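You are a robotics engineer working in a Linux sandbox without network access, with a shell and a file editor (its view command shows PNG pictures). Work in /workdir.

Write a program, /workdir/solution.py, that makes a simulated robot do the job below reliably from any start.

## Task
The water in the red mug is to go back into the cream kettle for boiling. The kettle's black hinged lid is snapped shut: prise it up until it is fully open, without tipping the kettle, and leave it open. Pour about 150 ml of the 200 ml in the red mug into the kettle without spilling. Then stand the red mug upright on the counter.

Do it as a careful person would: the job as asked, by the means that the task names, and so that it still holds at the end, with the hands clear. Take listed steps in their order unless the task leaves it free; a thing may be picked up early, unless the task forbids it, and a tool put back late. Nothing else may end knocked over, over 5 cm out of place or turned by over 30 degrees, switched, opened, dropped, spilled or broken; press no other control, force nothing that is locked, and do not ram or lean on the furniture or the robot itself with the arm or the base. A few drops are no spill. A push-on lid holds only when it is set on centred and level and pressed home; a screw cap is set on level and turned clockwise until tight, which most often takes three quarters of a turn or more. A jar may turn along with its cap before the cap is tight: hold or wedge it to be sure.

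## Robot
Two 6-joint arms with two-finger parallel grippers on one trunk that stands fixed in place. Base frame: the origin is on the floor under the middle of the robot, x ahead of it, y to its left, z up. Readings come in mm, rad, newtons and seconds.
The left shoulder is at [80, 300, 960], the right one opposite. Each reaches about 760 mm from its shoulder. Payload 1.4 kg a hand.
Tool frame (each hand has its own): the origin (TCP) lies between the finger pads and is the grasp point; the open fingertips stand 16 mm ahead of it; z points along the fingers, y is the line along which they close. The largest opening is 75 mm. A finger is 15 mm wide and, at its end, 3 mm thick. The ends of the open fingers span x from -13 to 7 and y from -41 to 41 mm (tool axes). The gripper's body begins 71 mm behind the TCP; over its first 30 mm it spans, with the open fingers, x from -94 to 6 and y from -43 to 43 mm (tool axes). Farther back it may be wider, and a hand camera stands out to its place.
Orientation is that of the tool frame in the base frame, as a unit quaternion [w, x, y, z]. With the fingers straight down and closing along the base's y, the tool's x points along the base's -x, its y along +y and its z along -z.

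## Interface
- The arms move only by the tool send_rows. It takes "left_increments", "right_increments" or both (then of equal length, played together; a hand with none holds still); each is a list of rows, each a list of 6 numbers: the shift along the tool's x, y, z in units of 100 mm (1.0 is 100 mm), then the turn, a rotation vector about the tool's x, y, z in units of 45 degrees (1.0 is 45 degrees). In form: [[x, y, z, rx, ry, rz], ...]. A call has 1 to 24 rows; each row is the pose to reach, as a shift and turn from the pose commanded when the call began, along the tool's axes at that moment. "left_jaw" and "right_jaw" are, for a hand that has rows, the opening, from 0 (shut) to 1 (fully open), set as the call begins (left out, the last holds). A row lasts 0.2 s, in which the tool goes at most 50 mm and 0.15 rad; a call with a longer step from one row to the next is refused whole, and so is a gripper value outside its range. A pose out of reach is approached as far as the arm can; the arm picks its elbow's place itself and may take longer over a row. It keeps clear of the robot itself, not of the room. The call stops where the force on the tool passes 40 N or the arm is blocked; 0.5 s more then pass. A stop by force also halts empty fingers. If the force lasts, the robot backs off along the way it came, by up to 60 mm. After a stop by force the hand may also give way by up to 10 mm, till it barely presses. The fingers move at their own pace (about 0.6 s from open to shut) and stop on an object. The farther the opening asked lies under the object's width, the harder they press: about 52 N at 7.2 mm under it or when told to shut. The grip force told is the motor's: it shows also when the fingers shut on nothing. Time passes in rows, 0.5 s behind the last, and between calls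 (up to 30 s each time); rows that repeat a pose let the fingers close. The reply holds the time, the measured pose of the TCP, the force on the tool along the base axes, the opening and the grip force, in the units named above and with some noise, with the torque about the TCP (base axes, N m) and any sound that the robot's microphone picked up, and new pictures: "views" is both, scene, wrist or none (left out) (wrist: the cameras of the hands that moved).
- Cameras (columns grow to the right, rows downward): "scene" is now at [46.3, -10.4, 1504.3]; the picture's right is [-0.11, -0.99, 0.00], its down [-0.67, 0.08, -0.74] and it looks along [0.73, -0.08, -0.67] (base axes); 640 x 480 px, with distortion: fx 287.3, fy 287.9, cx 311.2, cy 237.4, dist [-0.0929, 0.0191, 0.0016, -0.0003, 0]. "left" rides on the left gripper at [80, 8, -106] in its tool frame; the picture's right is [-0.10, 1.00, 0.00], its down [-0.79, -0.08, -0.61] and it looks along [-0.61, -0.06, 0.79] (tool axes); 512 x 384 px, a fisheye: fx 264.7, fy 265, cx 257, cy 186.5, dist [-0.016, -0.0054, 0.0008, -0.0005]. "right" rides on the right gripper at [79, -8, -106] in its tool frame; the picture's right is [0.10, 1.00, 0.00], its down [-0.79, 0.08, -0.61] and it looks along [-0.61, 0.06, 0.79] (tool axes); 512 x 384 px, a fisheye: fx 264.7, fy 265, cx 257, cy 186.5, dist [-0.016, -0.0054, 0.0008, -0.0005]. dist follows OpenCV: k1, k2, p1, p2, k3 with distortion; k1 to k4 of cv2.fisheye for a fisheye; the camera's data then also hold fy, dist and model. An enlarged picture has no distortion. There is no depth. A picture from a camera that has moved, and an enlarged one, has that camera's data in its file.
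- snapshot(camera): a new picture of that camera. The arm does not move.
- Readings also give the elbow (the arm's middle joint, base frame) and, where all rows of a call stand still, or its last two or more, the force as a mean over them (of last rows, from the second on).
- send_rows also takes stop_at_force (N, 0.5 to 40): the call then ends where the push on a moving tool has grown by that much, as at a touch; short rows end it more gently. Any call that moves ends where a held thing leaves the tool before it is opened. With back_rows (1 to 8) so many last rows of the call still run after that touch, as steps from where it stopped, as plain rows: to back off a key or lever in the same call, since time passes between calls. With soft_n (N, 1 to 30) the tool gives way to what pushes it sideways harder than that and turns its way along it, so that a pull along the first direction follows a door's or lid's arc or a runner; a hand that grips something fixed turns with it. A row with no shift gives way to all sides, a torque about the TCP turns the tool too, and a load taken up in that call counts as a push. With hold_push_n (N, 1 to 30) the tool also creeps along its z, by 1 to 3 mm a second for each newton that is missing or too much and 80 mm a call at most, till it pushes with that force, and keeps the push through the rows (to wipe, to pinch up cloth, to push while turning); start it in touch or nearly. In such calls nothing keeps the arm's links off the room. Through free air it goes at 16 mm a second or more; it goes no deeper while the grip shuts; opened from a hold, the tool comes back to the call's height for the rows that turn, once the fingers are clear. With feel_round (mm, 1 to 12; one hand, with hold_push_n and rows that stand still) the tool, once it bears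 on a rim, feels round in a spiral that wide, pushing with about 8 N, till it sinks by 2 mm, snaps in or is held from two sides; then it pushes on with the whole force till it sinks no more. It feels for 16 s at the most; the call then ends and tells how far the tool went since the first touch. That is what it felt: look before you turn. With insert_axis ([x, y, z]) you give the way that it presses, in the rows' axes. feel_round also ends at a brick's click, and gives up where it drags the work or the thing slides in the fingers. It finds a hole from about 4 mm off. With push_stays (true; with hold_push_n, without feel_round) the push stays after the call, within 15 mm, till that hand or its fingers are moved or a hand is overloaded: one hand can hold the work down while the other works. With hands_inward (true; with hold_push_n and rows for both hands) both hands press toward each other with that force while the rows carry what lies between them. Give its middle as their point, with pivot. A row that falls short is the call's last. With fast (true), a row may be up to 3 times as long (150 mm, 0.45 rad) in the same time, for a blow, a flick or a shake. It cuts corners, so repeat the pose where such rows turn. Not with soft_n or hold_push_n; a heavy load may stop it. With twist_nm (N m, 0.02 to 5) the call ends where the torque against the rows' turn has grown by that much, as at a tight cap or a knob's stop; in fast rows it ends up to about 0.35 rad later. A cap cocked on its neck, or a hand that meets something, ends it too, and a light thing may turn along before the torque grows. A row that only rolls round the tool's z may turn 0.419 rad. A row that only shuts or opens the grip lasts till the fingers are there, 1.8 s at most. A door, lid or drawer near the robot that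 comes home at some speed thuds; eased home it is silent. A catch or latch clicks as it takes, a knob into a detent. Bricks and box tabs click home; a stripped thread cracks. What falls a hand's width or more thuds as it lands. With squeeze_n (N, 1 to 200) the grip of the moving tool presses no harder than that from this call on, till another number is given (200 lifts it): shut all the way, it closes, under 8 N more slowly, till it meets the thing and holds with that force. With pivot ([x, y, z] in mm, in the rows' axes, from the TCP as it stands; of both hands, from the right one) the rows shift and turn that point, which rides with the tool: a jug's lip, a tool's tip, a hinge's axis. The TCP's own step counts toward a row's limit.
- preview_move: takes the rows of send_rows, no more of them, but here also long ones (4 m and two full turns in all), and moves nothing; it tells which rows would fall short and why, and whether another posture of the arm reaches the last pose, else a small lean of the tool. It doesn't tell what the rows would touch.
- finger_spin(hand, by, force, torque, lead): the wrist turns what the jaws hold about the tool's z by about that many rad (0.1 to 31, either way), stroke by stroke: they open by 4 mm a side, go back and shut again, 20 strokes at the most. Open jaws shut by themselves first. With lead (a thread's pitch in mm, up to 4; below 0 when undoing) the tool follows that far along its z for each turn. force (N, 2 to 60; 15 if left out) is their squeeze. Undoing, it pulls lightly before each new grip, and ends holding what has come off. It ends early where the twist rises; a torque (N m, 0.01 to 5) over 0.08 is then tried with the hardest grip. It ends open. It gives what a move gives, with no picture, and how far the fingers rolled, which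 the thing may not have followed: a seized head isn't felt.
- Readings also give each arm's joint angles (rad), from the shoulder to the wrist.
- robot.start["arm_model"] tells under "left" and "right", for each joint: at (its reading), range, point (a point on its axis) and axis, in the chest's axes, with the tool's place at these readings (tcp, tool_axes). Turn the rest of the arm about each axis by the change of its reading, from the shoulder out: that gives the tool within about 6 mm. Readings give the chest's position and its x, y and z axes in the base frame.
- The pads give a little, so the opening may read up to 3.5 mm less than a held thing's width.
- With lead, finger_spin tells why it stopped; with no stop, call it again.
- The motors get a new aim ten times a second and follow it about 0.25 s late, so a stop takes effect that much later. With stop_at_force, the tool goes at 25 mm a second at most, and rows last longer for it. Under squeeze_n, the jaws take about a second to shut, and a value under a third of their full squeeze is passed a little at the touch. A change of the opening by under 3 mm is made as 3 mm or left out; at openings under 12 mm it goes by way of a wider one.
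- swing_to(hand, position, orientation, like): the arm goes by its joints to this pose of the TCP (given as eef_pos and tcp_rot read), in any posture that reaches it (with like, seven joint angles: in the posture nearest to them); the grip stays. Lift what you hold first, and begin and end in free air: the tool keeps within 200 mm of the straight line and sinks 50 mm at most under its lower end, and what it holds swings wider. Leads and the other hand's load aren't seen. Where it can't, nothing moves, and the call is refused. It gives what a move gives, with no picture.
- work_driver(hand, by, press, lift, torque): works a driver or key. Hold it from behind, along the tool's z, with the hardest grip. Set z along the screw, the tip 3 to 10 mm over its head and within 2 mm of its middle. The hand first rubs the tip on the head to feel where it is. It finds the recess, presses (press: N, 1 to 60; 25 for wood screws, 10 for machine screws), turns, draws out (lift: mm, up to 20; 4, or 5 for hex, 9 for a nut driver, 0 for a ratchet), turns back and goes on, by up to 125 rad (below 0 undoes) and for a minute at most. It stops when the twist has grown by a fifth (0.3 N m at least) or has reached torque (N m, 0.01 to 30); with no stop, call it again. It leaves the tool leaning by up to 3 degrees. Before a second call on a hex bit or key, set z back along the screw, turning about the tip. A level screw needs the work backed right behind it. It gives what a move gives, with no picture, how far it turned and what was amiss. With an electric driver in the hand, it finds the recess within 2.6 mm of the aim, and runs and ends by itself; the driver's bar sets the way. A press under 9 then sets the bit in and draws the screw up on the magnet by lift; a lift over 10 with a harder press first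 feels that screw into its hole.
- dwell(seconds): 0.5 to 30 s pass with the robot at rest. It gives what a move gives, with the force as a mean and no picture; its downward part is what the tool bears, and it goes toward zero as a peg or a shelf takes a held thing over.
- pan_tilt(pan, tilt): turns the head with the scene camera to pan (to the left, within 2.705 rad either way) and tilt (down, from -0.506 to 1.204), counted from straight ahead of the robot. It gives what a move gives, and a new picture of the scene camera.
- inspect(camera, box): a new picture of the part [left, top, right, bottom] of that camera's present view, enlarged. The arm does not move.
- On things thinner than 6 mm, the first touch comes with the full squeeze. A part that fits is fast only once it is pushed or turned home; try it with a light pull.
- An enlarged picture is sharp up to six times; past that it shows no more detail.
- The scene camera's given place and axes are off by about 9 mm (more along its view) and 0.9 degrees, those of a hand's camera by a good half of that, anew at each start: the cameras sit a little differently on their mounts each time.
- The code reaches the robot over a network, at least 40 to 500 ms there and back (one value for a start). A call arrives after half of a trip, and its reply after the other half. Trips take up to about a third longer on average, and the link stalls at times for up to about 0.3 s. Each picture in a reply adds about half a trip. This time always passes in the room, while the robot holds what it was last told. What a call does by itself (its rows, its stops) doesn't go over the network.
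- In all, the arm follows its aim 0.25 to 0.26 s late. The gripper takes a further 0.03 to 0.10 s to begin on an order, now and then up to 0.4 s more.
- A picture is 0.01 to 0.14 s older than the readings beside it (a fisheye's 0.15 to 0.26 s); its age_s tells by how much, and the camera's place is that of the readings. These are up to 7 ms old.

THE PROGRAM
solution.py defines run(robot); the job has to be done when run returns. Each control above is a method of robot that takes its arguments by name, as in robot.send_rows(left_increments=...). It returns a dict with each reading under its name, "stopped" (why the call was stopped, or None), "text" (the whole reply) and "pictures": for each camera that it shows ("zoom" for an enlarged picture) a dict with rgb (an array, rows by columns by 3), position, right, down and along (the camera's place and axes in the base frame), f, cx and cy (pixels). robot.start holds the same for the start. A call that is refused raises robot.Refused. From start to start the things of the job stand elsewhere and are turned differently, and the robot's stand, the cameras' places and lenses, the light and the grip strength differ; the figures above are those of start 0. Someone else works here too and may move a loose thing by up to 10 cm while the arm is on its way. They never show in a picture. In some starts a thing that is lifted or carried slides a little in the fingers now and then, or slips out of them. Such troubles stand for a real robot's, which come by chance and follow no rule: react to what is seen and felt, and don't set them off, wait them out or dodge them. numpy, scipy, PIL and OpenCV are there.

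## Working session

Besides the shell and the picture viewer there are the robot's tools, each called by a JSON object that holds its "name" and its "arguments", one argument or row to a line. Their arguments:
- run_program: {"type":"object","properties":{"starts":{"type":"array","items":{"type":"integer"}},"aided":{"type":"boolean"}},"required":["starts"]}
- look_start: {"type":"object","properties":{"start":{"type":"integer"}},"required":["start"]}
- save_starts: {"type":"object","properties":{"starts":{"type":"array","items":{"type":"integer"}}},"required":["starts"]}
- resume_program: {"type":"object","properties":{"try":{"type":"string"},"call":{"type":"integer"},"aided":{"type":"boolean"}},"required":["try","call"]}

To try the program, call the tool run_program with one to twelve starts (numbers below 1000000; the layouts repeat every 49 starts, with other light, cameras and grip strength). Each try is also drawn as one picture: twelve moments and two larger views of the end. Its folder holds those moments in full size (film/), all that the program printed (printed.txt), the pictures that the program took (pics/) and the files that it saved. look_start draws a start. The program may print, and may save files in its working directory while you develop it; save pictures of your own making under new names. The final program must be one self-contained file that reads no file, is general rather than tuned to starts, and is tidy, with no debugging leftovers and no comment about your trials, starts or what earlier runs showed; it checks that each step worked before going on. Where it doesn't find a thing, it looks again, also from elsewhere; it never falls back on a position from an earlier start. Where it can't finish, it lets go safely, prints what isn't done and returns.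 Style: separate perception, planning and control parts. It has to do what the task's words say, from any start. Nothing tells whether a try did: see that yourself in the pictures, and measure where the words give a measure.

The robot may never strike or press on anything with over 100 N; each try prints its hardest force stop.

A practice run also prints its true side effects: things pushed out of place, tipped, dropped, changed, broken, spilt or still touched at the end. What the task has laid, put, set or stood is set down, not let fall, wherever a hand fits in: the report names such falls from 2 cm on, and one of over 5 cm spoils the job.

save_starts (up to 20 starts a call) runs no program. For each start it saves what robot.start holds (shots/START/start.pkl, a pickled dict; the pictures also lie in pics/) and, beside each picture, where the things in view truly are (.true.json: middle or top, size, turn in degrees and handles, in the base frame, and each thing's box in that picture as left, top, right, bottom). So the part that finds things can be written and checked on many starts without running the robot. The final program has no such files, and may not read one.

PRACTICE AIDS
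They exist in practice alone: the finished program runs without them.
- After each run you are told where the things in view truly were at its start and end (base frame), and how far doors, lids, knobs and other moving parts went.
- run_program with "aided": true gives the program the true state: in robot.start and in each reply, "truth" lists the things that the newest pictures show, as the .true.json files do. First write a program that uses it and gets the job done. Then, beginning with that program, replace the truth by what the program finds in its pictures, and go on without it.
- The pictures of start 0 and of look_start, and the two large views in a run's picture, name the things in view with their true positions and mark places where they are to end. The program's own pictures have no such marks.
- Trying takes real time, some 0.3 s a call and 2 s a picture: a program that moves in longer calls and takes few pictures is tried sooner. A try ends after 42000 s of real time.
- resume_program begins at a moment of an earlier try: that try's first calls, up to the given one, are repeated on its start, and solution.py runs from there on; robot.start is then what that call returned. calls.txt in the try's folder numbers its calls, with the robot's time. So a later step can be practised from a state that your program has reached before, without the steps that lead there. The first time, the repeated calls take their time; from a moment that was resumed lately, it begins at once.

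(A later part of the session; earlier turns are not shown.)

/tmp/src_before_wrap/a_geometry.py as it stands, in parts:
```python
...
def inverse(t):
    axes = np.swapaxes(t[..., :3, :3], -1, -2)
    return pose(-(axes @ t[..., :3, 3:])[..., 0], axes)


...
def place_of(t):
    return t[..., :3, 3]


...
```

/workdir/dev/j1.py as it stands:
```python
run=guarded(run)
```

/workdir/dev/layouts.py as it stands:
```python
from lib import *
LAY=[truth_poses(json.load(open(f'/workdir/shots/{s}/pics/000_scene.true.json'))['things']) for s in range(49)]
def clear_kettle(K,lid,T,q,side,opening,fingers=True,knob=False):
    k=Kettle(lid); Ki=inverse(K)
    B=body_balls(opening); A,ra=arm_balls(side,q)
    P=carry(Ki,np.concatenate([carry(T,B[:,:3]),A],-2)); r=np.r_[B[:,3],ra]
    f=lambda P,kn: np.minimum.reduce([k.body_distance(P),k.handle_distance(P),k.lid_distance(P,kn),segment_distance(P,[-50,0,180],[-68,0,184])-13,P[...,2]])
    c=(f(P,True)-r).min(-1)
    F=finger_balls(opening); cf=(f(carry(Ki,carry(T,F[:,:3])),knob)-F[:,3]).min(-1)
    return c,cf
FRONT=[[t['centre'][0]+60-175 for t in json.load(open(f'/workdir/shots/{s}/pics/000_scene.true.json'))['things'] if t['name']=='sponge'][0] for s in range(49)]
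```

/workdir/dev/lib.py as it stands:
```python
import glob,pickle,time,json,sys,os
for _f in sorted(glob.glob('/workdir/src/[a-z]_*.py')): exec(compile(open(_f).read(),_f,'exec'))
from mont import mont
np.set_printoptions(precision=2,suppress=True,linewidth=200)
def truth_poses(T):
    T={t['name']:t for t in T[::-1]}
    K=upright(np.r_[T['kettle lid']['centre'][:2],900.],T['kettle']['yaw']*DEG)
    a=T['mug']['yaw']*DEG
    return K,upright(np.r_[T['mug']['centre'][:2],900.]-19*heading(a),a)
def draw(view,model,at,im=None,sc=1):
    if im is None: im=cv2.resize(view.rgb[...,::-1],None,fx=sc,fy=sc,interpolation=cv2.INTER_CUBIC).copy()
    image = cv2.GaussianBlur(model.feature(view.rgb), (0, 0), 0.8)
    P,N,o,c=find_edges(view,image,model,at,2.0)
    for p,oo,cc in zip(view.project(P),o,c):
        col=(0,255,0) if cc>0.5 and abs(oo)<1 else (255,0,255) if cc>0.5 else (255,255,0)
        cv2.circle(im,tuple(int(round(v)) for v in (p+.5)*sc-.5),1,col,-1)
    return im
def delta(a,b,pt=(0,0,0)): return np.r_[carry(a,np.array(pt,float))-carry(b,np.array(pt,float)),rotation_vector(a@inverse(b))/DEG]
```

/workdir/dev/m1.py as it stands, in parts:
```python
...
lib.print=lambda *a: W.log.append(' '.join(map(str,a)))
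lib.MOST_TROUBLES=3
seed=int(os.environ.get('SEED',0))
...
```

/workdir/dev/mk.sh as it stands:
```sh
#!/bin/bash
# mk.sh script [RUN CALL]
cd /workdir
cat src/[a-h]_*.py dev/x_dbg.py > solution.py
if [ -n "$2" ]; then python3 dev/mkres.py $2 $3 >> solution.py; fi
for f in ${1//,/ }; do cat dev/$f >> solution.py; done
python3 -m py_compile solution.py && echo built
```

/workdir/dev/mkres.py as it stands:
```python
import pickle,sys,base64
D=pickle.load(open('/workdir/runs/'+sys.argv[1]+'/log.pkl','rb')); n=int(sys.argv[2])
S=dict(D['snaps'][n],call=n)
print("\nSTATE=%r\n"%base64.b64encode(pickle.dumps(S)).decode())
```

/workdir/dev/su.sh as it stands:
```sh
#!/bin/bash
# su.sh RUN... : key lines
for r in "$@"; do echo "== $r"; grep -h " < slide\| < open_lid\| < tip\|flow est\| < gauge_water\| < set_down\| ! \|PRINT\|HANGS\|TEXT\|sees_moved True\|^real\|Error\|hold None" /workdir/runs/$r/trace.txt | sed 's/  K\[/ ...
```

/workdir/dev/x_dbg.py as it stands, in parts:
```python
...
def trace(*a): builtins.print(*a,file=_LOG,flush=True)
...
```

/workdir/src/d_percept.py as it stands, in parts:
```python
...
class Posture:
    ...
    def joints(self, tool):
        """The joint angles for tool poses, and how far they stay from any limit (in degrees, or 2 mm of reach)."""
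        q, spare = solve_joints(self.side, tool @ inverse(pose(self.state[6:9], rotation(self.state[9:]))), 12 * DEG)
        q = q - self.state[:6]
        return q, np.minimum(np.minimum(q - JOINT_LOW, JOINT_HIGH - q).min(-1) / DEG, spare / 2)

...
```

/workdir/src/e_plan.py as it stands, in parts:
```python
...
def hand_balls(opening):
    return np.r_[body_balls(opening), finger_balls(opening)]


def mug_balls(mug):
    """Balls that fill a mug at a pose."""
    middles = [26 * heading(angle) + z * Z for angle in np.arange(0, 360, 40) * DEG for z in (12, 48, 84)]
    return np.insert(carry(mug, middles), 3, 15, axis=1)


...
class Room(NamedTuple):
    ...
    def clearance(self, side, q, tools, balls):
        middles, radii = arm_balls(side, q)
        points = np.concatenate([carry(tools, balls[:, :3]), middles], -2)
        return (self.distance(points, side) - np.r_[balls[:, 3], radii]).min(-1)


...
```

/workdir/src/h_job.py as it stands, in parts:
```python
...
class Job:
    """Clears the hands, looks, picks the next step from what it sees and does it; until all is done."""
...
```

{"name": "run_program", "arguments": {
  "starts": [203,207,214,219,131],
  "aided": true
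}}

```text
start 203: the program ran to its end; ended at 362 s after 270 calls; force stops 0; side effects: none; picture: runs/054_start203/film.png
truly, at the start (base frame, mm): kettle lid middle [551.0, 188.0, 1099.0], turned to -0.0 degrees (shut 0.0, open 82.0); mug middle [683.0, -161.0, 947.0], turned -63.0 degrees; kettle middle [579.0, 187.0, 998.0], turned -2.0 degrees; tea counter top [660.0, -50.0, 900.0], turned -90.0 degrees; sponge middle [600.0, 480.0, 916.0]; kettle switch middle [600.0, 90.0, 922.0], turned to -0.0 degrees (shut 0.0, open 14.0); left tea cupboard door middle [495.0, 345.0, 477.0], turned to 0.0 degrees (shut 0.0, open 100.0); mug middle [850.0, -273.0, 947.0], turned 38.0 degrees
truly, at the end (base frame, mm): kettle lid middle [602.0, 187.0, 1156.0], turned to 82.0 degrees (shut 0.0, open 82.0); mug middle [544.0, -100.0, 947.0], turned 162.0 degrees; kettle middle [580.0, 187.0, 998.0], turned -2.0 degrees; tea counter top [660.0, -50.0, 900.0], turned -90.0 degrees; sponge middle [600.0, 480.0, 916.0]
truly, parts that move: kettle lid turns from 0 (shut) to 82 (open) degrees: -0 at the start, -0 to 82 on the way, 82 at the end; kettle switch turns from 0 (shut) to 14 (open) degrees: -0 at the start, -0 to -0 on the way, 0 at the end; left tea cupboard door turns from 0 (shut) to 100 (open) degrees: 0 at the start, 0 to 0 on the way, 0 at the end
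Done: the lid is open, the mug stands, and 145 ml were poured, going by the level in the mug.

start 207: the program ran to its end; ended at 406 s after 285 calls; force stops 0; side effects: none; picture: runs/054_start207/film.png
truly, at the start (base frame, mm): kettle lid middle [542.0, 172.0, 1099.0], turned to -0.0 degrees (shut 0.0, open 82.0); mug middle [557.0, -120.0, 947.0], turned 23.0 degrees; kettle middle [537.0, 200.0, 998.0], turned 100.0 degrees; tea counter top [560.0, 50.0, 900.0], turned -90.0 degrees; sponge middle [500.0, 580.0, 916.0]; parts carton middle [548.0, -294.0, 533.0], turned -93.0 degrees; left tea cupboard door middle [395.0, 445.0, 477.0], turned to 0.0 degrees (shut 0.0, open 100.0)
truly, at the end (base frame, mm): kettle lid middle [540.0, 225.0, 1156.0], turned to 81.9 degrees (shut 0.0, open 82.0); mug middle [518.0, -111.0, 947.0], turned 129.0 degrees; kettle middle [543.0, 204.0, 998.0], turned 98.0 degrees; tea counter top [560.0, 50.0, 900.0], turned -90.0 degrees; sponge middle [500.0, 580.0, 916.0]
truly, parts that move: kettle lid turns from 0 (shut) to 82 (open) degrees: -0 at the start, -0 to 82 on the way, 81.9 at the end; left tea cupboard door turns from 0 (shut) to 100 (open) degrees: 0 at the start, 0 to 0 on the way, 0 at the end; kettle switch turns from 0 (shut) to 14 (open) degrees: -0 at the start, -0 to -0 on the way, 0 at the end
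Done: the lid is open, the mug stands, and 149 ml were poured, going by the level in the mug.

start 214: the program ran to its end; ended at 573 s after 337 calls; force stops 0; side effects: none; picture: runs/054_start214/film.png
truly, at the start (base frame, mm): kettle lid middle [525.0, 163.0, 1099.0], turned to -0.0 degrees (shut 0.0, open 82.0); mug middle [570.0, -132.0, 947.0], turned 84.0 degrees; kettle middle [497.0, 160.0, 998.0], turned -173.0 degrees; tea counter top [560.0, 50.0, 900.0], turned -90.0 degrees; kettle switch middle [461.0, 253.0, 922.0], turned to -0.0 degrees (shut 0.0, open 14.0); sponge middle [500.0, 580.0, 916.0]; mug middle [707.0, -220.0, 947.0], turned 38.0 degrees; parts carton middle [548.0, -294.0, 533.0], turned -93.0 degrees; left tea cupboard door middle [395.0, 445.0, 477.0], turned to 0.0 degrees (shut 0.0, open 100.0)
truly, at the end (base frame, mm): kettle lid middle [476.0, 157.0, 1156.0], turned to 81.9 degrees (shut 0.0, open 82.0); mug middle [537.0, -138.0, 947.0], turned 131.0 degrees; kettle middle [497.0, 162.0, 998.0], turned -169.0 degrees; tea counter top [560.0, 50.0, 900.0], turned -90.0 degrees; sponge middle [500.0, 580.0, 916.0]; kettle switch middle [455.0, 252.0, 922.0], turned to 0.0 degrees (shut 0.0, open 14.0)
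truly, parts that move: kettle lid turns from 0 (shut) to 82 (open) degrees: -0 at the start, -0 to 82 on the way, 81.9 at the end; kettle switch turns from 0 (shut) to 14 (open) degrees: -0 at the start, -0 to -0 on the way, 0 at the end; left tea cupboard door turns from 0 (shut) to 100 (open) degrees: 0 at the start, 0 to 0 on the way, 0 at the end
Done: the lid is open, the mug stands, and 157 ml were poured, going by the level in the mug.

start 219: the program ran to its end; ended at 621 s after 360 calls; force stops 0; side effects: none; picture: runs/054_start219/film.png
truly, at the start (base frame, mm): kettle lid middle [597.0, 210.0, 1099.0], turned to -0.0 degrees (shut 0.0, open 82.0); mug middle [681.0, -152.0, 947.0], turned 179.0 degrees; kettle middle [569.0, 211.0, 998.0], turned 178.0 degrees; tea counter top [660.0, -50.0, 900.0], turned -90.0 degrees; kettle switch middle [548.0, 308.0, 922.0], turned to -0.0 degrees (shut 0.0, open 14.0); sponge middle [600.0, 480.0, 916.0]; left tea cupboard door middle [495.0, 345.0, 477.0], turned to 0.0 degrees (shut 0.0, open 100.0)
truly, at the end (base frame, mm): kettle lid middle [554.0, 230.0, 1156.0], turned to 81.8 degrees (shut 0.0, open 82.0); mug middle [562.0, -109.0, 947.0], turned 149.0 degrees; kettle middle [575.0, 231.0, 998.0], turned -179.0 degrees; tea counter top [660.0, -50.0, 900.0], turned -90.0 degrees; kettle switch middle [549.0, 327.0, 922.0], turned to 0.0 degrees (shut 0.0, open 14.0); sponge middle [600.0, 480.0, 916.0]
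truly, parts that move: kettle lid turns from 0 (shut) to 82 (open) degrees: -0 at the start, -0 to 82 on the way, 81.8 at the end; kettle switch turns from 0 (shut) to 14 (open) degrees: -0 at the start, -0 to -0 on the way, 0 at the end; left tea cupboard door turns from 0 (shut) to 100 (open) degrees: 0 at the start, 0 to 0 on the way, 0 at the end
Done: the lid is open, the mug stands, and 153 ml were poured, going by the level in the mug.

start 131: the program ran to its end; ended at 452 s after 312 calls; force stops 0; side effects: none; picture: runs/054_start131/film.png
truly, at the start (base frame, mm): kettle lid middle [526.0, 219.0, 1099.0], turned to -0.0 degrees (shut 0.0, open 82.0); mug middle [455.0, -131.0, 947.0], turned 28.0 degrees; kettle middle [509.0, 197.0, 998.0], turned -128.0 degrees; tea counter top [560.0, 0.0, 900.0], turned -90.0 degrees; kettle switch middle [418.0, 237.0, 922.0], turned to -0.0 degrees (shut 0.0, open 14.0); sponge middle [500.0, 530.0, 916.0]; left tea cupboard door middle [395.0, 395.0, 477.0], turned to 0.0 degrees (shut 0.0, open 100.0); parts carton middle [548.0, -344.0, 533.0], turned -93.0 degrees; mug middle [750.0, -223.0, 947.0], turned 38.0 degrees
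truly, at the end (base frame, mm): kettle lid middle [503.0, 176.0, 1156.0], turned to 81.9 degrees (shut 0.0, open 82.0); mug middle [460.0, -129.0, 947.0], turned 115.0 degrees; kettle middle [515.0, 193.0, 998.0], turned -127.0 degrees; tea counter top [560.0, 0.0, 900.0], turned -90.0 degrees; sponge middle [500.0, 530.0, 916.0]; kettle switch middle [424.0, 232.0, 922.0], turned to 0.0 degrees (shut 0.0, open 14.0)
truly, parts that move: kettle lid turns from 0 (shut) to 82 (open) degrees: -0 at the start, -0 to 82 on the way, 81.9 at the end; kettle switch turns from 0 (shut) to 14 (open) degrees: -0 at the start, -0 to -0 on the way, 0 at the end; left tea cupboard door turns from 0 (shut) to 100 (open) degrees: 0 at the start, 0 to 0 on the way, 0 at the end
Done: the lid is open, the mug stands, and 147 ml were poured, going by the level in the mug.
```

```bash
cd /workdir; W=150 dev/su.sh 054_start203 054_start207 054_start214 054_start219 054_start131 | grep "==\|set_down\| ! \|TEXT\|Trouble\|flow\|True$" | cut -c1-130; cat src/[a-h]_*.py > solution.py; cp solution.py out/final_v3.py; python3 -m pyflakes solution.py 2>&1 | head; sed -n 1,40p solution.py; grep -n "open(\|pickle\|truth\|start [0-9]\|debug\|TODO" solution.py | head
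```

```text
== 054_start203
   flow est tilt 73.5 lag [ 2.8  0.8 -4.2  0.9  0.3  0.5]
344s #263 < set_down -1.6 [ 1.9 -2.7 -1.6 -0.8 -0.8 -0.1] K[552. 188.] y-2.0 t0 lid 82.0 M[545, -100, 948] y162.0 t0
== 054_start207
   flow est tilt 73.3 lag [-1.6  0.5  5.9 -0.  -1.1 -0.2]
340s #251 < set_down 1.7 [ 1.1 -3.4  1.7 -0.8 -0.9 -0.5] K[557. 181.] y62.0 t0 lid 82.0 M[518, -112, 950] y129.0 t3
== 054_start214
   flow est tilt 73.9 lag [ 0.4 -1.1 -1.6 -0.2  0.5 -0.5]
487s #302 < set_down 3.8 [ 3.9 -3.1  3.8 -1.4 -1.9 -0.1] K[544. 148.] y-97.0 t0 lid 82.0 M[538, -139, 956] y130.0 t11
== 054_start219
   flow est tilt 73.6 lag [ 2.4 -1.4 -3.6  0.1  0.6 -0.2]
487s #302 < set_down -1.5 [ 0.6 -1.4 -1.5 -0.8 -0.4  0.4] K[588. 229.] y-84.0 t0 lid 82.0 M[561, -109, 948] y149.0 t0
== 054_start131
   flow est tilt 73.9 lag [ 2.3 -0.8 -3.1 -0.4  0.5 -0.3]
380s #278 < set_down -1.2 [-0.5 -2.2 -1.2 -0.7 -0.4 -0.4] K[549. 200.] y-90.0 t0 lid 82.0 M[459, -129, 948] y115.0 t1
python3.13: No module named pyflakes
"""Open the kettle's lid, pour 150 ml from the red mug into it and stand the mug on the counter.

Lengths are in mm and angles in rad. A pose is a 4 x 4 matrix in the robot's base frame.
The parts of the file are: geometry, models, perception, planning, control and the job.
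"""
from contextlib import suppress
from copy import copy, deepcopy
from functools import partial
from typing import NamedTuple

import cv2
import numpy as np
from scipy.spatial.transform import Rotation


class Trouble(Exception):
    """A step did not work."""


# ======================================================================================
# Geometry
# ======================================================================================

X, Y, Z = np.eye(3)
DEG = np.pi / 180


def norm(v):
    return np.linalg.norm(v, axis=-1)


def unit(v):
    v = np.asarray(v, float)
    return v / (norm(v)[..., None] + 1e-12)


def wrap(angle):
    return (angle + np.pi) % (2 * np.pi) - np.pi
```

```bash
cd /workdir; sed 's/^lib.MOST_TROUBLES=3/def _fail(s,*a): raise Trouble("x")\nJob.pour=_fail/' dev/m1.py > dev/m2.py; dev/r m2 11 18 22 | sed 's/Trouble: x\. stand[0-9/]* /T /g' | cut -c1-260; cmp solution.py out/final_v3.py && echo clean
```

```text
11 GIVE UP too many tries Kl-30/0 lidl-25/66 Mr+100/40 T T T T T T T T T T Kl+28/5 | K 10 5 | relx -65 | 649s wet 161 n 333 cpu 24
18 GIVE UP too many tries Kl-90/79 lidr-30/66 Mr+70/0 T T T T T T T T T T Kl+86/75 | K 3 3 | relx 7 | 611s wet 165 n 319 cpu 42
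22 GIVE UP too many tries Kl-30/0 lidl-30/66 T T T T T Mrh-20/0 T T T T T Kl+27/8 | K 10 4 | relx 44 | 618s wet 163 n 326 cpu 27
clean
```

{"name": "run_program", "arguments": {
  "starts": [222,223,224,225,226,227,228,229,230,231,232,233]
}}

```text
start 222: the program ran to its end; ended at 252 s after 136 calls; force stops 0; side effects: none; picture: runs/055_start222/film.png
truly, at the start (base frame, mm): kettle lid middle [499.0, 187.0, 1099.0], turned to -0.0 degrees (shut 0.0, open 82.0); mug middle [433.0, -128.0, 947.0], turned -105.0 degrees; kettle middle [496.0, 159.0, 998.0], turned -96.0 degrees; tea counter top [560.0, 50.0, 900.0], turned -90.0 degrees; kettle switch middle [397.0, 144.0, 922.0], turned to -0.0 degrees (shut 0.0, open 14.0); sponge middle [500.0, 580.0, 916.0]; mug middle [714.0, -220.0, 947.0], turned 38.0 degrees; parts carton middle [548.0, -294.0, 533.0], turned -93.0 degrees; left tea cupboard door middle [395.0, 445.0, 477.0], turned to 0.0 degrees (shut 0.0, open 100.0)
truly, at the end (base frame, mm): kettle lid middle [495.0, 132.0, 1156.0], turned to 82.0 degrees (shut 0.0, open 82.0); mug middle [446.0, -132.0, 947.0], turned 169.0 degrees; kettle middle [497.0, 154.0, 998.0], turned -97.0 degrees; tea counter top [560.0, 50.0, 900.0], turned -90.0 degrees; sponge middle [500.0, 580.0, 916.0]; kettle switch middle [399.0, 142.0, 922.0], turned to 0.0 degrees (shut 0.0, open 14.0)
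truly, parts that move: kettle lid turns from 0 (shut) to 82 (open) degrees: -0 at the start, -0 to 82 on the way, 82 at the end; kettle switch turns from 0 (shut) to 14 (open) degrees: -0 at the start, -0 to -0 on the way, 0 at the end; left tea cupboard door turns from 0 (shut) to 100 (open) degrees: 0 at the start, 0 to 0 on the way, 0 at the end
Done: the lid is open, the mug stands, and 154 ml were poured, going by the level in the mug.

start 223: the program ran to its end; ended at 226 s after 132 calls; force stops 0; side effects: none; picture: runs/055_start223/film.png
truly, at the start (base frame, mm): kettle lid middle [551.0, 63.0, 1099.0], turned to -0.0 degrees (shut 0.0, open 82.0); mug middle [425.0, -213.0, 947.0], turned -88.0 degrees; kettle middle [546.0, 91.0, 998.0], turned 101.0 degrees; tea counter top [560.0, -150.0, 900.0], turned -90.0 degrees; sponge middle [500.0, 380.0, 916.0]; kettle switch middle [636.0, 133.0, 922.0], turned to -0.0 degrees (shut 0.0, open 14.0); left tea cupboard door middle [395.0, 245.0, 477.0], turned to 0.0 degrees (shut 0.0, open 100.0); middle tea cupboard door middle [395.0, -230.0, 477.0], turned to 0.0 degrees (shut 0.0, open 100.0); mug middle [750.0, -292.0, 947.0], turned 38.0 degrees
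truly, at the end (base frame, mm): kettle lid middle [541.0, 113.0, 1156.0], turned to 82.0 degrees (shut 0.0, open 82.0); mug middle [461.0, -225.0, 947.0], turned -127.0 degrees; kettle middle [546.0, 92.0, 998.0], turned 101.0 degrees; tea counter top [560.0, -150.0, 900.0], turned -90.0 degrees; sponge middle [500.0, 380.0, 916.0]
truly, parts that move: kettle lid turns from 0 (shut) to 82 (open) degrees: -0 at the start, -0 to 82 on the way, 82 at the end; kettle switch turns from 0 (shut) to 14 (open) degrees: -0 at the start, -0 to -0 on the way, 0 at the end; left tea cupboard door turns from 0 (shut) to 100 (open) degrees: 0 at the start, 0 to 0 on the way, 0 at the end; middle tea cupboard door turns from 0 (shut) to 100 (open) degrees: 0 at the start, 0 to 0 on the way, 0 at the end
Done: the lid is open, the mug stands, and 145 ml were poured, going by the level in the mug.

start 224: the program ran to its end; ended at 245 s after 144 calls; force stops 0; side effects: none; picture: runs/055_start224/film.png
truly, at the start (base frame, mm): kettle lid middle [464.0, 196.0, 1099.0], turned to -0.0 degrees (shut 0.0, open 82.0); mug middle [573.0, -169.0, 947.0], turned -123.0 degrees; kettle middle [470.0, 168.0, 998.0], turned -77.0 degrees; tea counter top [560.0, 50.0, 900.0], turned -90.0 degrees; kettle switch middle [381.0, 124.0, 922.0], turned to -0.0 degrees (shut 0.0, open 14.0); sponge middle [500.0, 580.0, 916.0]; mug middle [719.0, -220.0, 947.0], turned 38.0 degrees; left tea cupboard door middle [395.0, 445.0, 477.0], turned to 0.0 degrees (shut 0.0, open 100.0); parts carton middle [548.0, -294.0, 533.0], turned -93.0 degrees
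truly, at the end (base frame, mm): kettle lid middle [477.0, 144.0, 1156.0], turned to 82.0 degrees (shut 0.0, open 82.0); mug middle [530.0, -140.0, 947.0], turned 146.0 degrees; kettle middle [472.0, 165.0, 998.0], turned -78.0 degrees; tea counter top [560.0, 50.0, 900.0], turned -90.0 degrees; sponge middle [500.0, 580.0, 916.0]; kettle switch middle [382.0, 122.0, 922.0], turned to 0.0 degrees (shut 0.0, open 14.0)
truly, parts that move: kettle lid turns from 0 (shut) to 82 (open) degrees: -0 at the start, -0 to 82 on the way, 82 at the end; kettle switch turns from 0 (shut) to 14 (open) degrees: -0 at the start, -0 to -0 on the way, 0 at the end; left tea cupboard door turns from 0 (shut) to 100 (open) degrees: 0 at the start, 0 to 0 on the way, 0 at the end
Done: the lid is open, the mug stands, and 146 ml were poured, going by the level in the mug.

start 225: the program ran to its end; ended at 360 s after 179 calls; force stops 0; side effects: none; picture: runs/055_start225/film.png
truly, at the start (base frame, mm): kettle lid middle [531.0, 119.0, 1099.0], turned to -0.0 degrees (shut 0.0, open 82.0); mug middle [385.0, -111.0, 947.0], turned -87.0 degrees; kettle middle [507.0, 105.0, 998.0], turned -149.0 degrees; tea counter top [510.0, 50.0, 900.0], turned -90.0 degrees; kettle switch middle [437.0, 175.0, 922.0], turned to -0.0 degrees (shut 0.0, open 14.0); sponge middle [450.0, 580.0, 916.0]
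truly, at the end (base frame, mm): kettle lid middle [488.0, 85.0, 1156.0], turned to 81.9 degrees (shut 0.0, open 82.0); mug middle [404.0, -101.0, 947.0], turned 160.0 degrees; kettle middle [506.0, 97.0, 998.0], turned -148.0 degrees; tea counter top [510.0, 50.0, 900.0], turned -90.0 degrees; sponge middle [450.0, 580.0, 916.0]; kettle switch middle [435.0, 166.0, 922.0], turned to 0.0 degrees (shut 0.0, open 14.0)
truly, parts that move: kettle lid turns from 0 (shut) to 82 (open) degrees: -0 at the start, -0 to 82 on the way, 81.9 at the end; kettle switch turns from 0 (shut) to 14 (open) degrees: -0 at the start, -0 to -0 on the way, 0 at the end
Done: the lid is open, the mug stands, and 153 ml were poured, going by the level in the mug.

start 226: the program ran to its end; ended at 415 s after 183 calls; force stops 0; side effects: none; picture: runs/055_start226/film.png
truly, at the start (base frame, mm): kettle lid middle [564.0, 144.0, 1099.0], turned to -0.0 degrees (shut 0.0, open 82.0); mug middle [601.0, -130.0, 947.0], turned 60.0 degrees; kettle middle [561.0, 172.0, 998.0], turned 98.0 degrees; tea counter top [660.0, 50.0, 900.0], turned -90.0 degrees; mug middle [786.0, -220.0, 947.0], turned 38.0 degrees; sponge middle [600.0, 580.0, 916.0]; parts carton middle [648.0, -294.0, 533.0], turned -93.0 degrees
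truly, at the end (base frame, mm): kettle lid middle [557.0, 202.0, 1156.0], turned to 81.8 degrees (shut 0.0, open 82.0); mug middle [558.0, -112.0, 947.0], turned 131.0 degrees; kettle middle [559.0, 180.0, 998.0], turned 96.0 degrees; tea counter top [660.0, 50.0, 900.0], turned -90.0 degrees; sponge middle [600.0, 580.0, 916.0]
truly, parts that move: kettle lid turns from 0 (shut) to 82 (open) degrees: -0 at the start, -0 to 82 on the way, 81.8 at the end
Done: the lid is open, the mug stands, and 158 ml were poured, going by the level in the mug.

start 227: the program ran to its end; ended at 338 s after 186 calls; force stops 0; side effects: none; picture: runs/055_start227/film.png
truly, at the start (base frame, mm): kettle lid middle [536.0, 295.0, 1099.0], turned to -0.0 degrees (shut 0.0, open 82.0); mug middle [492.0, -59.0, 947.0], turned -166.0 degrees; kettle middle [517.0, 275.0, 998.0], turned -132.0 degrees; tea counter top [560.0, 50.0, 900.0], turned -90.0 degrees; kettle switch middle [429.0, 321.0, 922.0], turned to -0.0 degrees (shut 0.0, open 14.0); sponge middle [500.0, 580.0, 916.0]; parts carton middle [548.0, -294.0, 533.0], turned -93.0 degrees; left tea cupboard door middle [395.0, 445.0, 477.0], turned to 0.0 degrees (shut 0.0, open 100.0)
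truly, at the end (base frame, mm): kettle lid middle [502.0, 261.0, 1156.0], turned to 81.9 degrees (shut 0.0, open 82.0); mug middle [497.0, -52.0, 947.0], turned 173.0 degrees; kettle middle [516.0, 278.0, 998.0], turned -131.0 degrees; tea counter top [560.0, 50.0, 900.0], turned -90.0 degrees; kettle switch middle [427.0, 323.0, 922.0], turned to 0.0 degrees (shut 0.0, open 14.0); sponge middle [500.0, 580.0, 916.0]
truly, parts that move: kettle lid turns from 0 (shut) to 82 (open) degrees: -0 at the start, -0 to 82 on the way, 81.9 at the end; kettle switch turns from 0 (shut) to 14 (open) degrees: -0 at the start, -0 to -0 on the way, 0 at the end; left tea cupboard door turns from 0 (shut) to 100 (open) degrees: 0 at the start, 0 to 0 on the way, 0 at the end
Done: the lid is open, the mug stands, and 152 ml were poured, going by the level in the mug.

start 228: the program ran to its end; ended at 398 s after 308 calls; force stops 0; side effects: none; picture: runs/055_start228/film.png
truly, at the start (base frame, mm): kettle lid middle [559.0, 178.0, 1099.0], turned to -0.0 degrees (shut 0.0, open 82.0); mug middle [625.0, -174.0, 947.0], turned -128.0 degrees; kettle middle [569.0, 204.0, 998.0], turned 69.0 degrees; tea counter top [660.0, 50.0, 900.0], turned -90.0 degrees; kettle switch middle [668.0, 193.0, 922.0], turned to -0.0 degrees (shut 0.0, open 14.0); sponge middle [600.0, 580.0, 916.0]; mug middle [803.0, -220.0, 947.0], turned 38.0 degrees; parts carton middle [648.0, -294.0, 533.0], turned -93.0 degrees; left tea cupboard door middle [495.0, 445.0, 477.0], turned to 0.0 degrees (shut 0.0, open 100.0)
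truly, at the end (base frame, mm): kettle lid middle [580.0, 229.0, 1156.0], turned to 82.0 degrees (shut 0.0, open 82.0); mug middle [564.0, -98.0, 947.0], turned 146.0 degrees; kettle middle [574.0, 208.0, 998.0], turned 72.0 degrees; tea counter top [660.0, 50.0, 900.0], turned -90.0 degrees; sponge middle [600.0, 580.0, 916.0]
truly, parts that move: kettle lid turns from 0 (shut) to 82 (open) degrees: -0 at the start, -0 to 82 on the way, 82 at the end; kettle switch turns from 0 (shut) to 14 (open) degrees: -0 at the start, -0 to -0 on the way, 0 at the end; left tea cupboard door turns from 0 (shut) to 100 (open) degrees: 0 at the start, 0 to 0 on the way, 0 at the end
Trouble: the mug has slid in the fingers.
Done: the lid is open, the mug stands, and 151 ml were poured, going by the level in the mug. About 5 ml were spilt before the pour.

start 229: the program ran to its end; ended at 333 s after 185 calls; force stops 0; side effects: none; picture: runs/055_start229/film.png
truly, at the start (base frame, mm): kettle lid middle [526.0, 219.0, 1099.0], turned to -0.0 degrees (shut 0.0, open 82.0); mug middle [455.0, -131.0, 947.0], turned 28.0 degrees; kettle middle [509.0, 197.0, 998.0], turned -128.0 degrees; tea counter top [560.0, 0.0, 900.0], turned -90.0 degrees; kettle switch middle [418.0, 237.0, 922.0], turned to -0.0 degrees (shut 0.0, open 14.0); sponge middle [500.0, 530.0, 916.0]; left tea cupboard door middle [395.0, 395.0, 477.0], turned to 0.0 degrees (shut 0.0, open 100.0); parts carton middle [548.0, -344.0, 533.0], turned -93.0 degrees; mug middle [750.0, -223.0, 947.0], turned 38.0 degrees
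truly, at the end (base frame, mm): kettle lid middle [503.0, 179.0, 1156.0], turned to 81.9 degrees (shut 0.0, open 82.0); mug middle [463.0, -122.0, 947.0], turned 114.0 degrees; kettle middle [516.0, 197.0, 998.0], turned -128.0 degrees; tea counter top [560.0, 0.0, 900.0], turned -90.0 degrees; sponge middle [500.0, 530.0, 916.0]; kettle switch middle [425.0, 237.0, 922.0], turned to 0.0 degrees (shut 0.0, open 14.0)
truly, parts that move: kettle lid turns from 0 (shut) to 82 (open) degrees: -0 at the start, -0 to 82 on the way, 81.9 at the end; kettle switch turns from 0 (shut) to 14 (open) degrees: -0 at the start, -0 to -0 on the way, 0 at the end; left tea cupboard door turns from 0 (shut) to 100 (open) degrees: 0 at the start, 0 to 0 on the way, 0 at the end; coffee machine lid turns from 0 (shut) to 100 (open) degrees: -0 at the start, -0 to -0 on the way, -0 at the end; coffee machine switch turns from -7 (shut) to 7 (open) degrees: -7 at the start, -7 to -7 on the way, -7 at the end
Done: the lid is open, the mug stands, and 148 ml were poured, going by the level in the mug.

start 230: the program ran to its end; ended at 300 s after 163 calls; force stops 0; side effects: none; picture: runs/055_start230/film.png
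truly, at the start (base frame, mm): kettle lid middle [589.0, 116.0, 1099.0], turned to -0.0 degrees (shut 0.0, open 82.0); mug middle [501.0, -134.0, 947.0], turned -38.0 degrees; kettle middle [594.0, 88.0, 998.0], turned -79.0 degrees; tea counter top [560.0, 50.0, 900.0], turned -90.0 degrees; kettle switch middle [503.0, 47.0, 922.0], turned to -0.0 degrees (shut 0.0, open 14.0); sponge middle [500.0, 580.0, 916.0]; parts carton middle [548.0, -294.0, 533.0], turned -93.0 degrees; left tea cupboard door middle [395.0, 445.0, 477.0], turned to 0.0 degrees (shut 0.0, open 100.0)
truly, at the end (base frame, mm): kettle lid middle [599.0, 65.0, 1156.0], turned to 82.0 degrees (shut 0.0, open 82.0); mug middle [488.0, -97.0, 947.0], turned 118.0 degrees; kettle middle [595.0, 86.0, 998.0], turned -80.0 degrees; tea counter top [560.0, 50.0, 900.0], turned -90.0 degrees; sponge middle [500.0, 580.0, 916.0]
truly, parts that move: kettle lid turns from 0 (shut) to 82 (open) degrees: -0 at the start, -0 to 82 on the way, 82 at the end; kettle switch turns from 0 (shut) to 14 (open) degrees: -0 at the start, -0 to -0 on the way, 0 at the end; left tea cupboard door turns from 0 (shut) to 100 (open) degrees: 0 at the start, 0 to 0 on the way, 0 at the end
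Done: the lid is open, the mug stands, and 145 ml were poured, going by the level in the mug.

start 231: the program ran to its end; ended at 284 s after 176 calls; force stops 0; side effects: none; picture: runs/055_start231/film.png
truly, at the start (base frame, mm): kettle lid middle [554.0, 135.0, 1099.0], turned to -0.0 degrees (shut 0.0, open 82.0); mug middle [642.0, -160.0, 947.0], turned 98.0 degrees; kettle middle [558.0, 163.0, 998.0], turned 82.0 degrees; tea counter top [660.0, -50.0, 900.0], turned -90.0 degrees; sponge middle [600.0, 480.0, 916.0]; mug middle [791.0, -320.0, 947.0], turned 38.0 degrees; left tea cupboard door middle [495.0, 345.0, 477.0], turned to 0.0 degrees (shut 0.0, open 100.0); parts carton middle [648.0, -394.0, 533.0], turned -93.0 degrees
truly, at the end (base frame, mm): kettle lid middle [564.0, 187.0, 1156.0], turned to 81.8 degrees (shut 0.0, open 82.0); mug middle [548.0, -139.0, 947.0], turned 147.0 degrees; kettle middle [562.0, 166.0, 998.0], turned 82.0 degrees; tea counter top [660.0, -50.0, 900.0], turned -90.0 degrees; sponge middle [600.0, 480.0, 916.0]
truly, parts that move: kettle lid turns from 0 (shut) to 82 (open) degrees: -0 at the start, -0 to 81.9 on the way, 81.8 at the end; left tea cupboard door turns from 0 (shut) to 100 (open) degrees: 0 at the start, 0 to 0 on the way, 0 at the end; kettle switch turns from 0 (shut) to 14 (open) degrees: 0 at the start, 0 to 0 on the way, 0 at the end
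Done: the lid is open, the mug stands, and 148 ml were poured, going by the level in the mug.

start 232: the program ran to its end; ended at 189 s after 101 calls; force stops 0; side effects: none; picture: runs/055_start232/film.png
truly, at the start (base frame, mm): kettle lid middle [512.0, 57.0, 1099.0], turned to -0.0 degrees (shut 0.0, open 82.0); mug middle [555.0, -196.0, 947.0], turned -130.0 degrees; kettle middle [539.0, 65.0, 998.0], turned 19.0 degrees; tea counter top [510.0, 0.0, 900.0], turned -90.0 degrees; sponge middle [450.0, 530.0, 916.0]; kettle switch middle [593.0, -18.0, 922.0], turned to -0.0 degrees (shut 0.0, open 14.0)
truly, at the end (base frame, mm): kettle lid middle [559.0, 73.0, 1156.0], turned to 81.9 degrees (shut 0.0, open 82.0); mug middle [558.0, -195.0, 947.0], turned -128.0 degrees; kettle middle [539.0, 65.0, 998.0], turned 19.0 degrees; sponge middle [450.0, 530.0, 916.0]
truly, parts that move: kettle lid turns from 0 (shut) to 82 (open) degrees: -0 at the start, -0 to 81.9 on the way, 81.9 at the end; kettle switch turns from 0 (shut) to 14 (open) degrees: -0 at the start, -0 to -0 on the way, 0 at the end
Done: the lid is open, the mug stands, and 152 ml were poured, going by the level in the mug.

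start 233: the program ran to its end; ended at 404 s after 197 calls; force stops 0; side effects: mug red tipped; mug red on the floor; spilled 198 ml or g; mug red was dropped, not set down; something was spilt; picture: runs/055_start233/film.png
truly, at the start (base frame, mm): kettle lid middle [566.0, 143.0, 1099.0], turned to -0.0 degrees (shut 0.0, open 82.0); mug middle [586.0, -198.0, 947.0], turned 15.0 degrees; kettle middle [589.0, 158.0, 998.0], turned 33.0 degrees; tea counter top [660.0, -50.0, 900.0], turned -90.0 degrees; sponge middle [600.0, 480.0, 916.0]; kettle switch middle [662.0, 91.0, 922.0], turned to -0.0 degrees (shut 0.0, open 14.0); left tea cupboard door middle [495.0, 345.0, 477.0], turned to 0.0 degrees (shut 0.0, open 100.0); parts carton middle [648.0, -394.0, 533.0], turned -93.0 degrees; mug middle [850.0, -287.0, 947.0], turned 38.0 degrees
truly, at the end (base frame, mm): kettle lid middle [608.0, 171.0, 1156.0], turned to 81.9 degrees (shut 0.0, open 82.0); mug middle [292.0, 12.0, 48.0], turned -38.0 degrees; kettle middle [590.0, 159.0, 998.0], turned 34.0 degrees; tea counter top [660.0, -50.0, 900.0], turned -90.0 degrees; sponge middle [600.0, 480.0, 916.0]
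truly, parts that move: kettle lid turns from 0 (shut) to 82 (open) degrees: -0 at the start, -0 to 81.9 on the way, 81.9 at the end; kettle switch turns from 0 (shut) to 14 (open) degrees: -0 at the start, -0 to -0 on the way, 0 at the end; left tea cupboard door turns from 0 (shut) to 100 (open) degrees: 0 at the start, 0 to 0 on the way, 0 at the end
Trouble: the left arm was stopped: stopped in row 12 (left hand): the held thing left the tool; the commanded pose is now the measured one.
Trouble: no upright red mug is in sight.
Trouble: no upright red mug is in sight.
Trouble: no upright red mug is in sight.
Trouble: no upright red mug is in sight.
Trouble: no upright red mug is in sight.
Trouble: no upright red mug is in sight.
Trouble: no upright red mug is in sight.
Trouble: no upright red mug is in sight.
Trouble: no upright red mug is in sight.
Trouble: no upright red mug is in sight.
Trouble: no upright red mug is in sight.
Trouble: no upright red mug is in sight.
Trouble: no upright red mug is in sight.
Giving up: too many tries. Not done: pouring, standing the mug on the counter.
```

View /workdir/runs/055_start233/film.png

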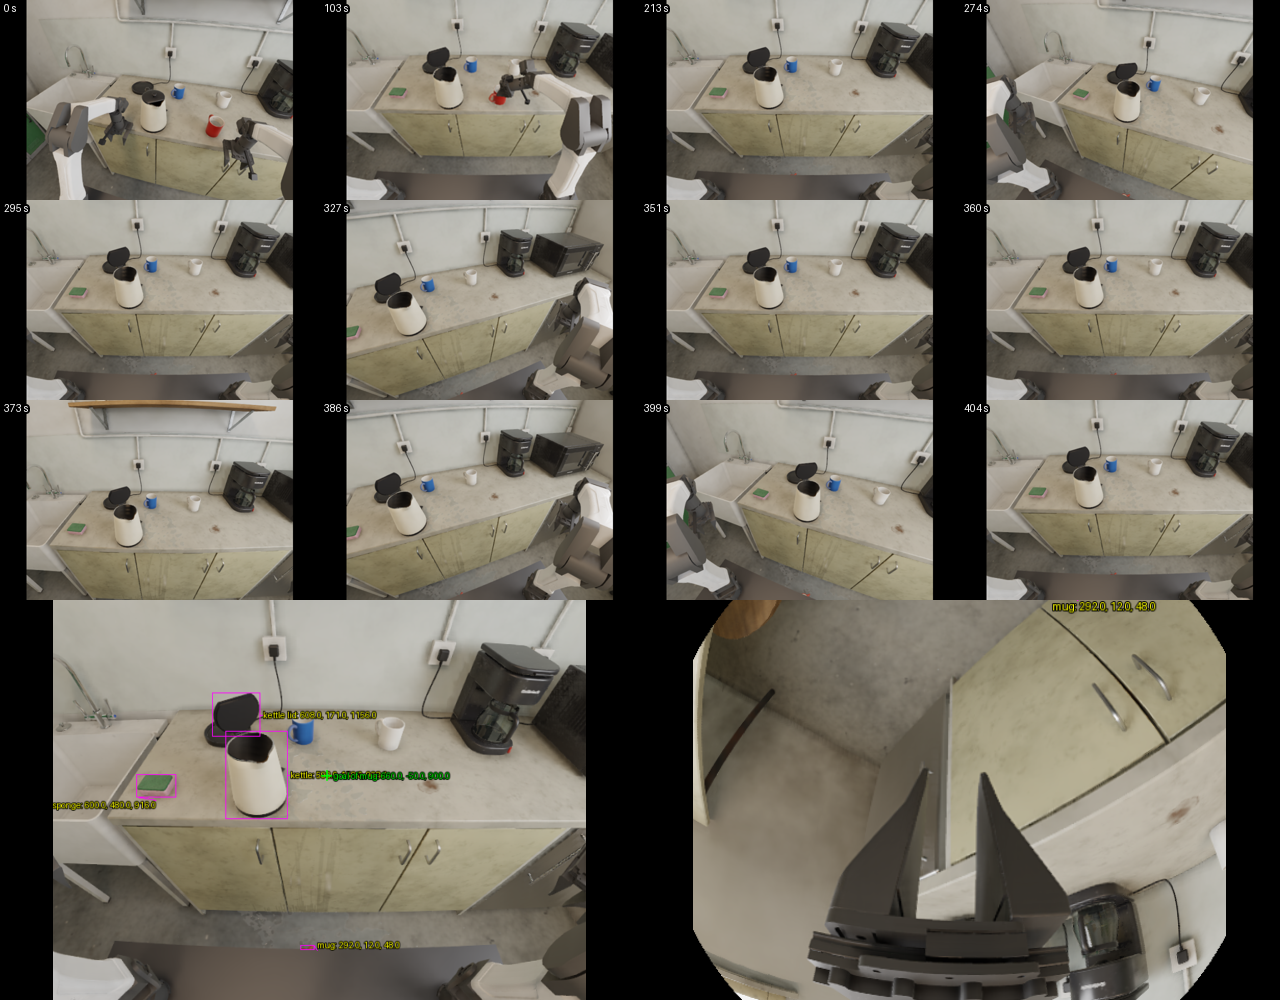

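View /workdir/runs/055_start228/film.png

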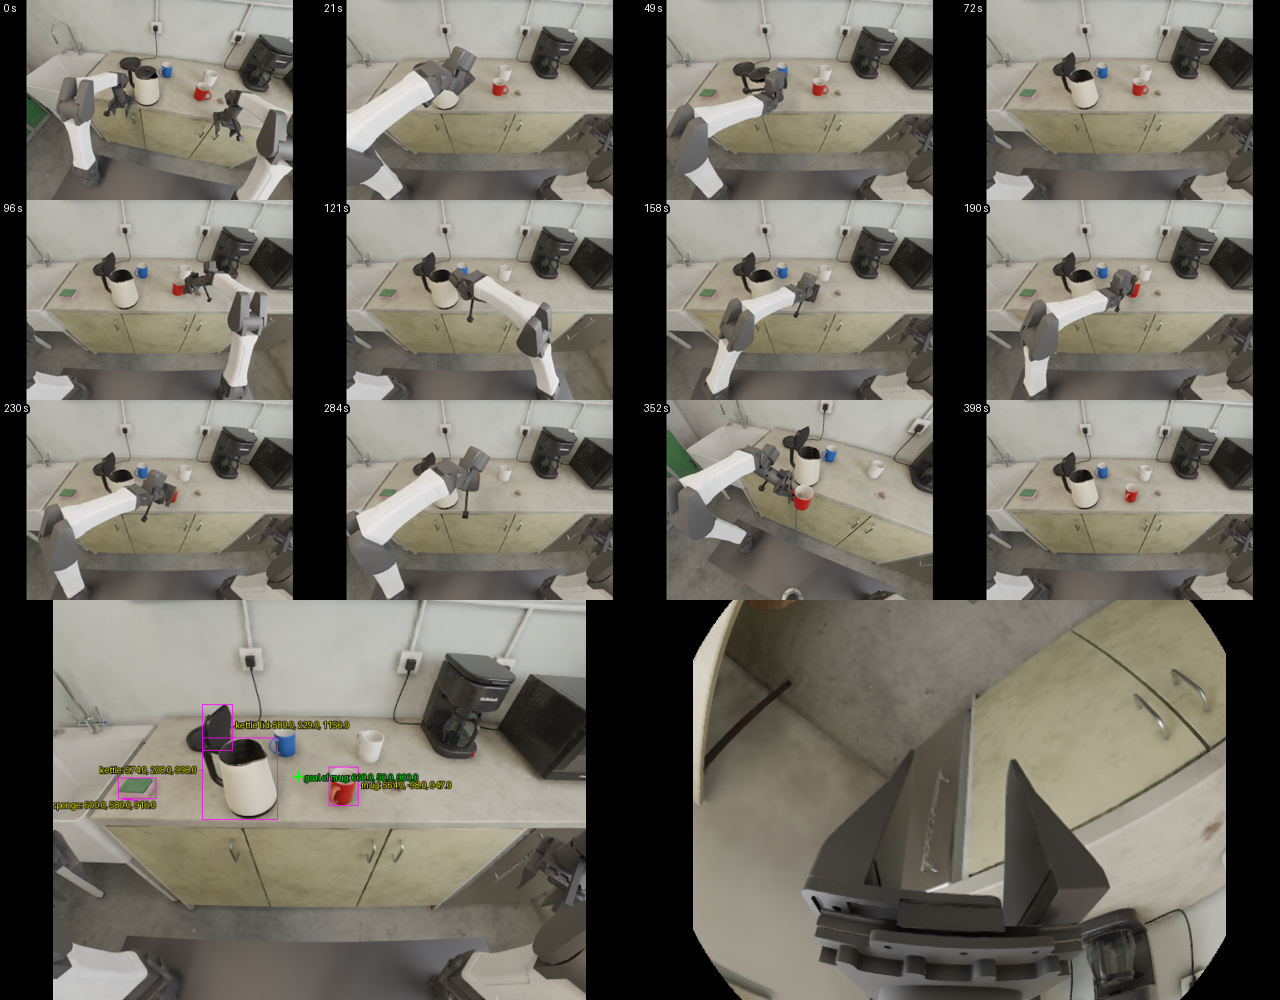

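```bash
cd /workdir; cmp solution.py out/final_v3.py && echo "solution = v3"; awk '{printf "%s:%s:%s ", $1,$2,substr($4,1,5)}' runs/055_start233/calls.txt | cut -d' ' -f70-125; ls runs/055_start233/pics | grep png | tail -150 | head -0; ls runs/055_start233/pics | grep "left.*png" | tail -8
```

```text
solution = v3
70:137.3:send_ 71:138.3:send_ 72:139.2:send_ 73:140.3:dwell 74:140.3:snaps 75:141.6:send_ 76:142.6:send_ 77:143.5:send_ 78:144.6:dwell 79:144.6:snaps 80:146.4:send_ 81:147.4:send_ 82:148.5:dwell 83:148.5:snaps 84:149.7:send_ 85:150.8:send_ 86:152.0:send_ 87:152.9:send_ 88:153.9:send_ 89:154.9:send_ 90:157.0:send_ 91:158.1:dwell 92:158.1:snaps 93:160.2:send_ 94:163.3:send_ 95:164.4:dwell 96:164.4:snaps 97:164.5:inspe 98:168.9:send_ 99:169.7:swing 100:170.8:pan_t 101:171.0:inspe 102:176.9:inspe 103:184.2:send_ 104:186.6:send_ 105:189.0:send_ 106:193.6:send_ 107:194.7:pan_t 108:194.9:inspe 109:201.9:pan_t 110:203.5:pan_t 111:204.9:pan_t 112:206.3:pan_t 113:206.5:inspe 114:213.2:pan_t 115:213.4:inspe 116:220.0:pan_t 117:221.6:pan_t 118:223.0:pan_t 119:224.3:pan_t 120:224.5:inspe 121:231.0:pan_t 122:231.2:inspe 123:238.1:pan_t 124:239.7:pan_t 125:241.1:pan_t
028_left.png
038_left.png
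084_left.png
091_left.png
097_left.png
101_left.png
111_left.png
116_left.png
```

View /workdir/runs/055_start233/pics/116_left.png

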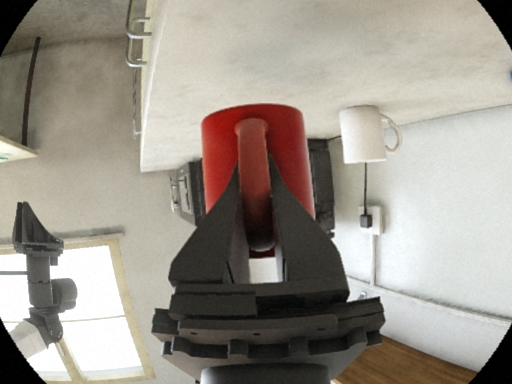

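```bash
cd /workdir; cat > dev/j6.py <<'EOF'


_ru=route_upright
def route_upright(posture,room,hold,start,end):
    way=_ru(posture,room,hold,start,end); tools=way@hold; q,m=posture.joints(tools)
    c=room.clearance(posture.side,q,tools,np.r_[hand_balls(14),mug_balls(inverse(hold))])
    trace('   route',place_of(way)[::max(len(way)//6,1)].round().tolist(),'clear',c[::max(len(way)//6,1)].round().tolist(),'min',c.min().round(),'front',round(room.front))
    return way
_pu=Job.pursue
Job.pursue=lambda s,steps,troubles: _pu(s,steps,2)
EOF
dev/mk.sh j0.py,j6.py,j1.py
```

```text
built
```

{"name": "run_program", "arguments": {
  "starts": [233],
  "aided": true
}}

```text
start 233: the program ran to its end; ended at 231 s after 131 calls; force stops 0; side effects: none; picture: runs/056_start233/film.png
truly, at the start (base frame, mm): kettle lid middle [566.0, 143.0, 1099.0], turned to -0.0 degrees (shut 0.0, open 82.0); mug middle [586.0, -198.0, 947.0], turned 15.0 degrees; kettle middle [589.0, 158.0, 998.0], turned 33.0 degrees; tea counter top [660.0, -50.0, 900.0], turned -90.0 degrees; sponge middle [600.0, 480.0, 916.0]; kettle switch middle [662.0, 91.0, 922.0], turned to -0.0 degrees (shut 0.0, open 14.0); left tea cupboard door middle [495.0, 345.0, 477.0], turned to 0.0 degrees (shut 0.0, open 100.0); parts carton middle [648.0, -394.0, 533.0], turned -93.0 degrees; mug middle [850.0, -287.0, 947.0], turned 38.0 degrees
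truly, at the end (base frame, mm): kettle lid middle [608.0, 171.0, 1156.0], turned to 82.0 degrees (shut 0.0, open 82.0); mug middle [556.0, -142.0, 947.0], turned 134.0 degrees; kettle middle [590.0, 159.0, 998.0], turned 33.0 degrees; tea counter top [660.0, -50.0, 900.0], turned -90.0 degrees; sponge middle [600.0, 480.0, 916.0]
truly, parts that move: kettle lid turns from 0 (shut) to 82 (open) degrees: -0 at the start, -0 to 82 on the way, 82 at the end; kettle switch turns from 0 (shut) to 14 (open) degrees: -0 at the start, -0 to -0 on the way, 0 at the end; left tea cupboard door turns from 0 (shut) to 100 (open) degrees: 0 at the start, 0 to 0 on the way, 0 at the end
Done: the lid is open, the mug stands, and 149 ml were poured, going by the level in the mug.
```

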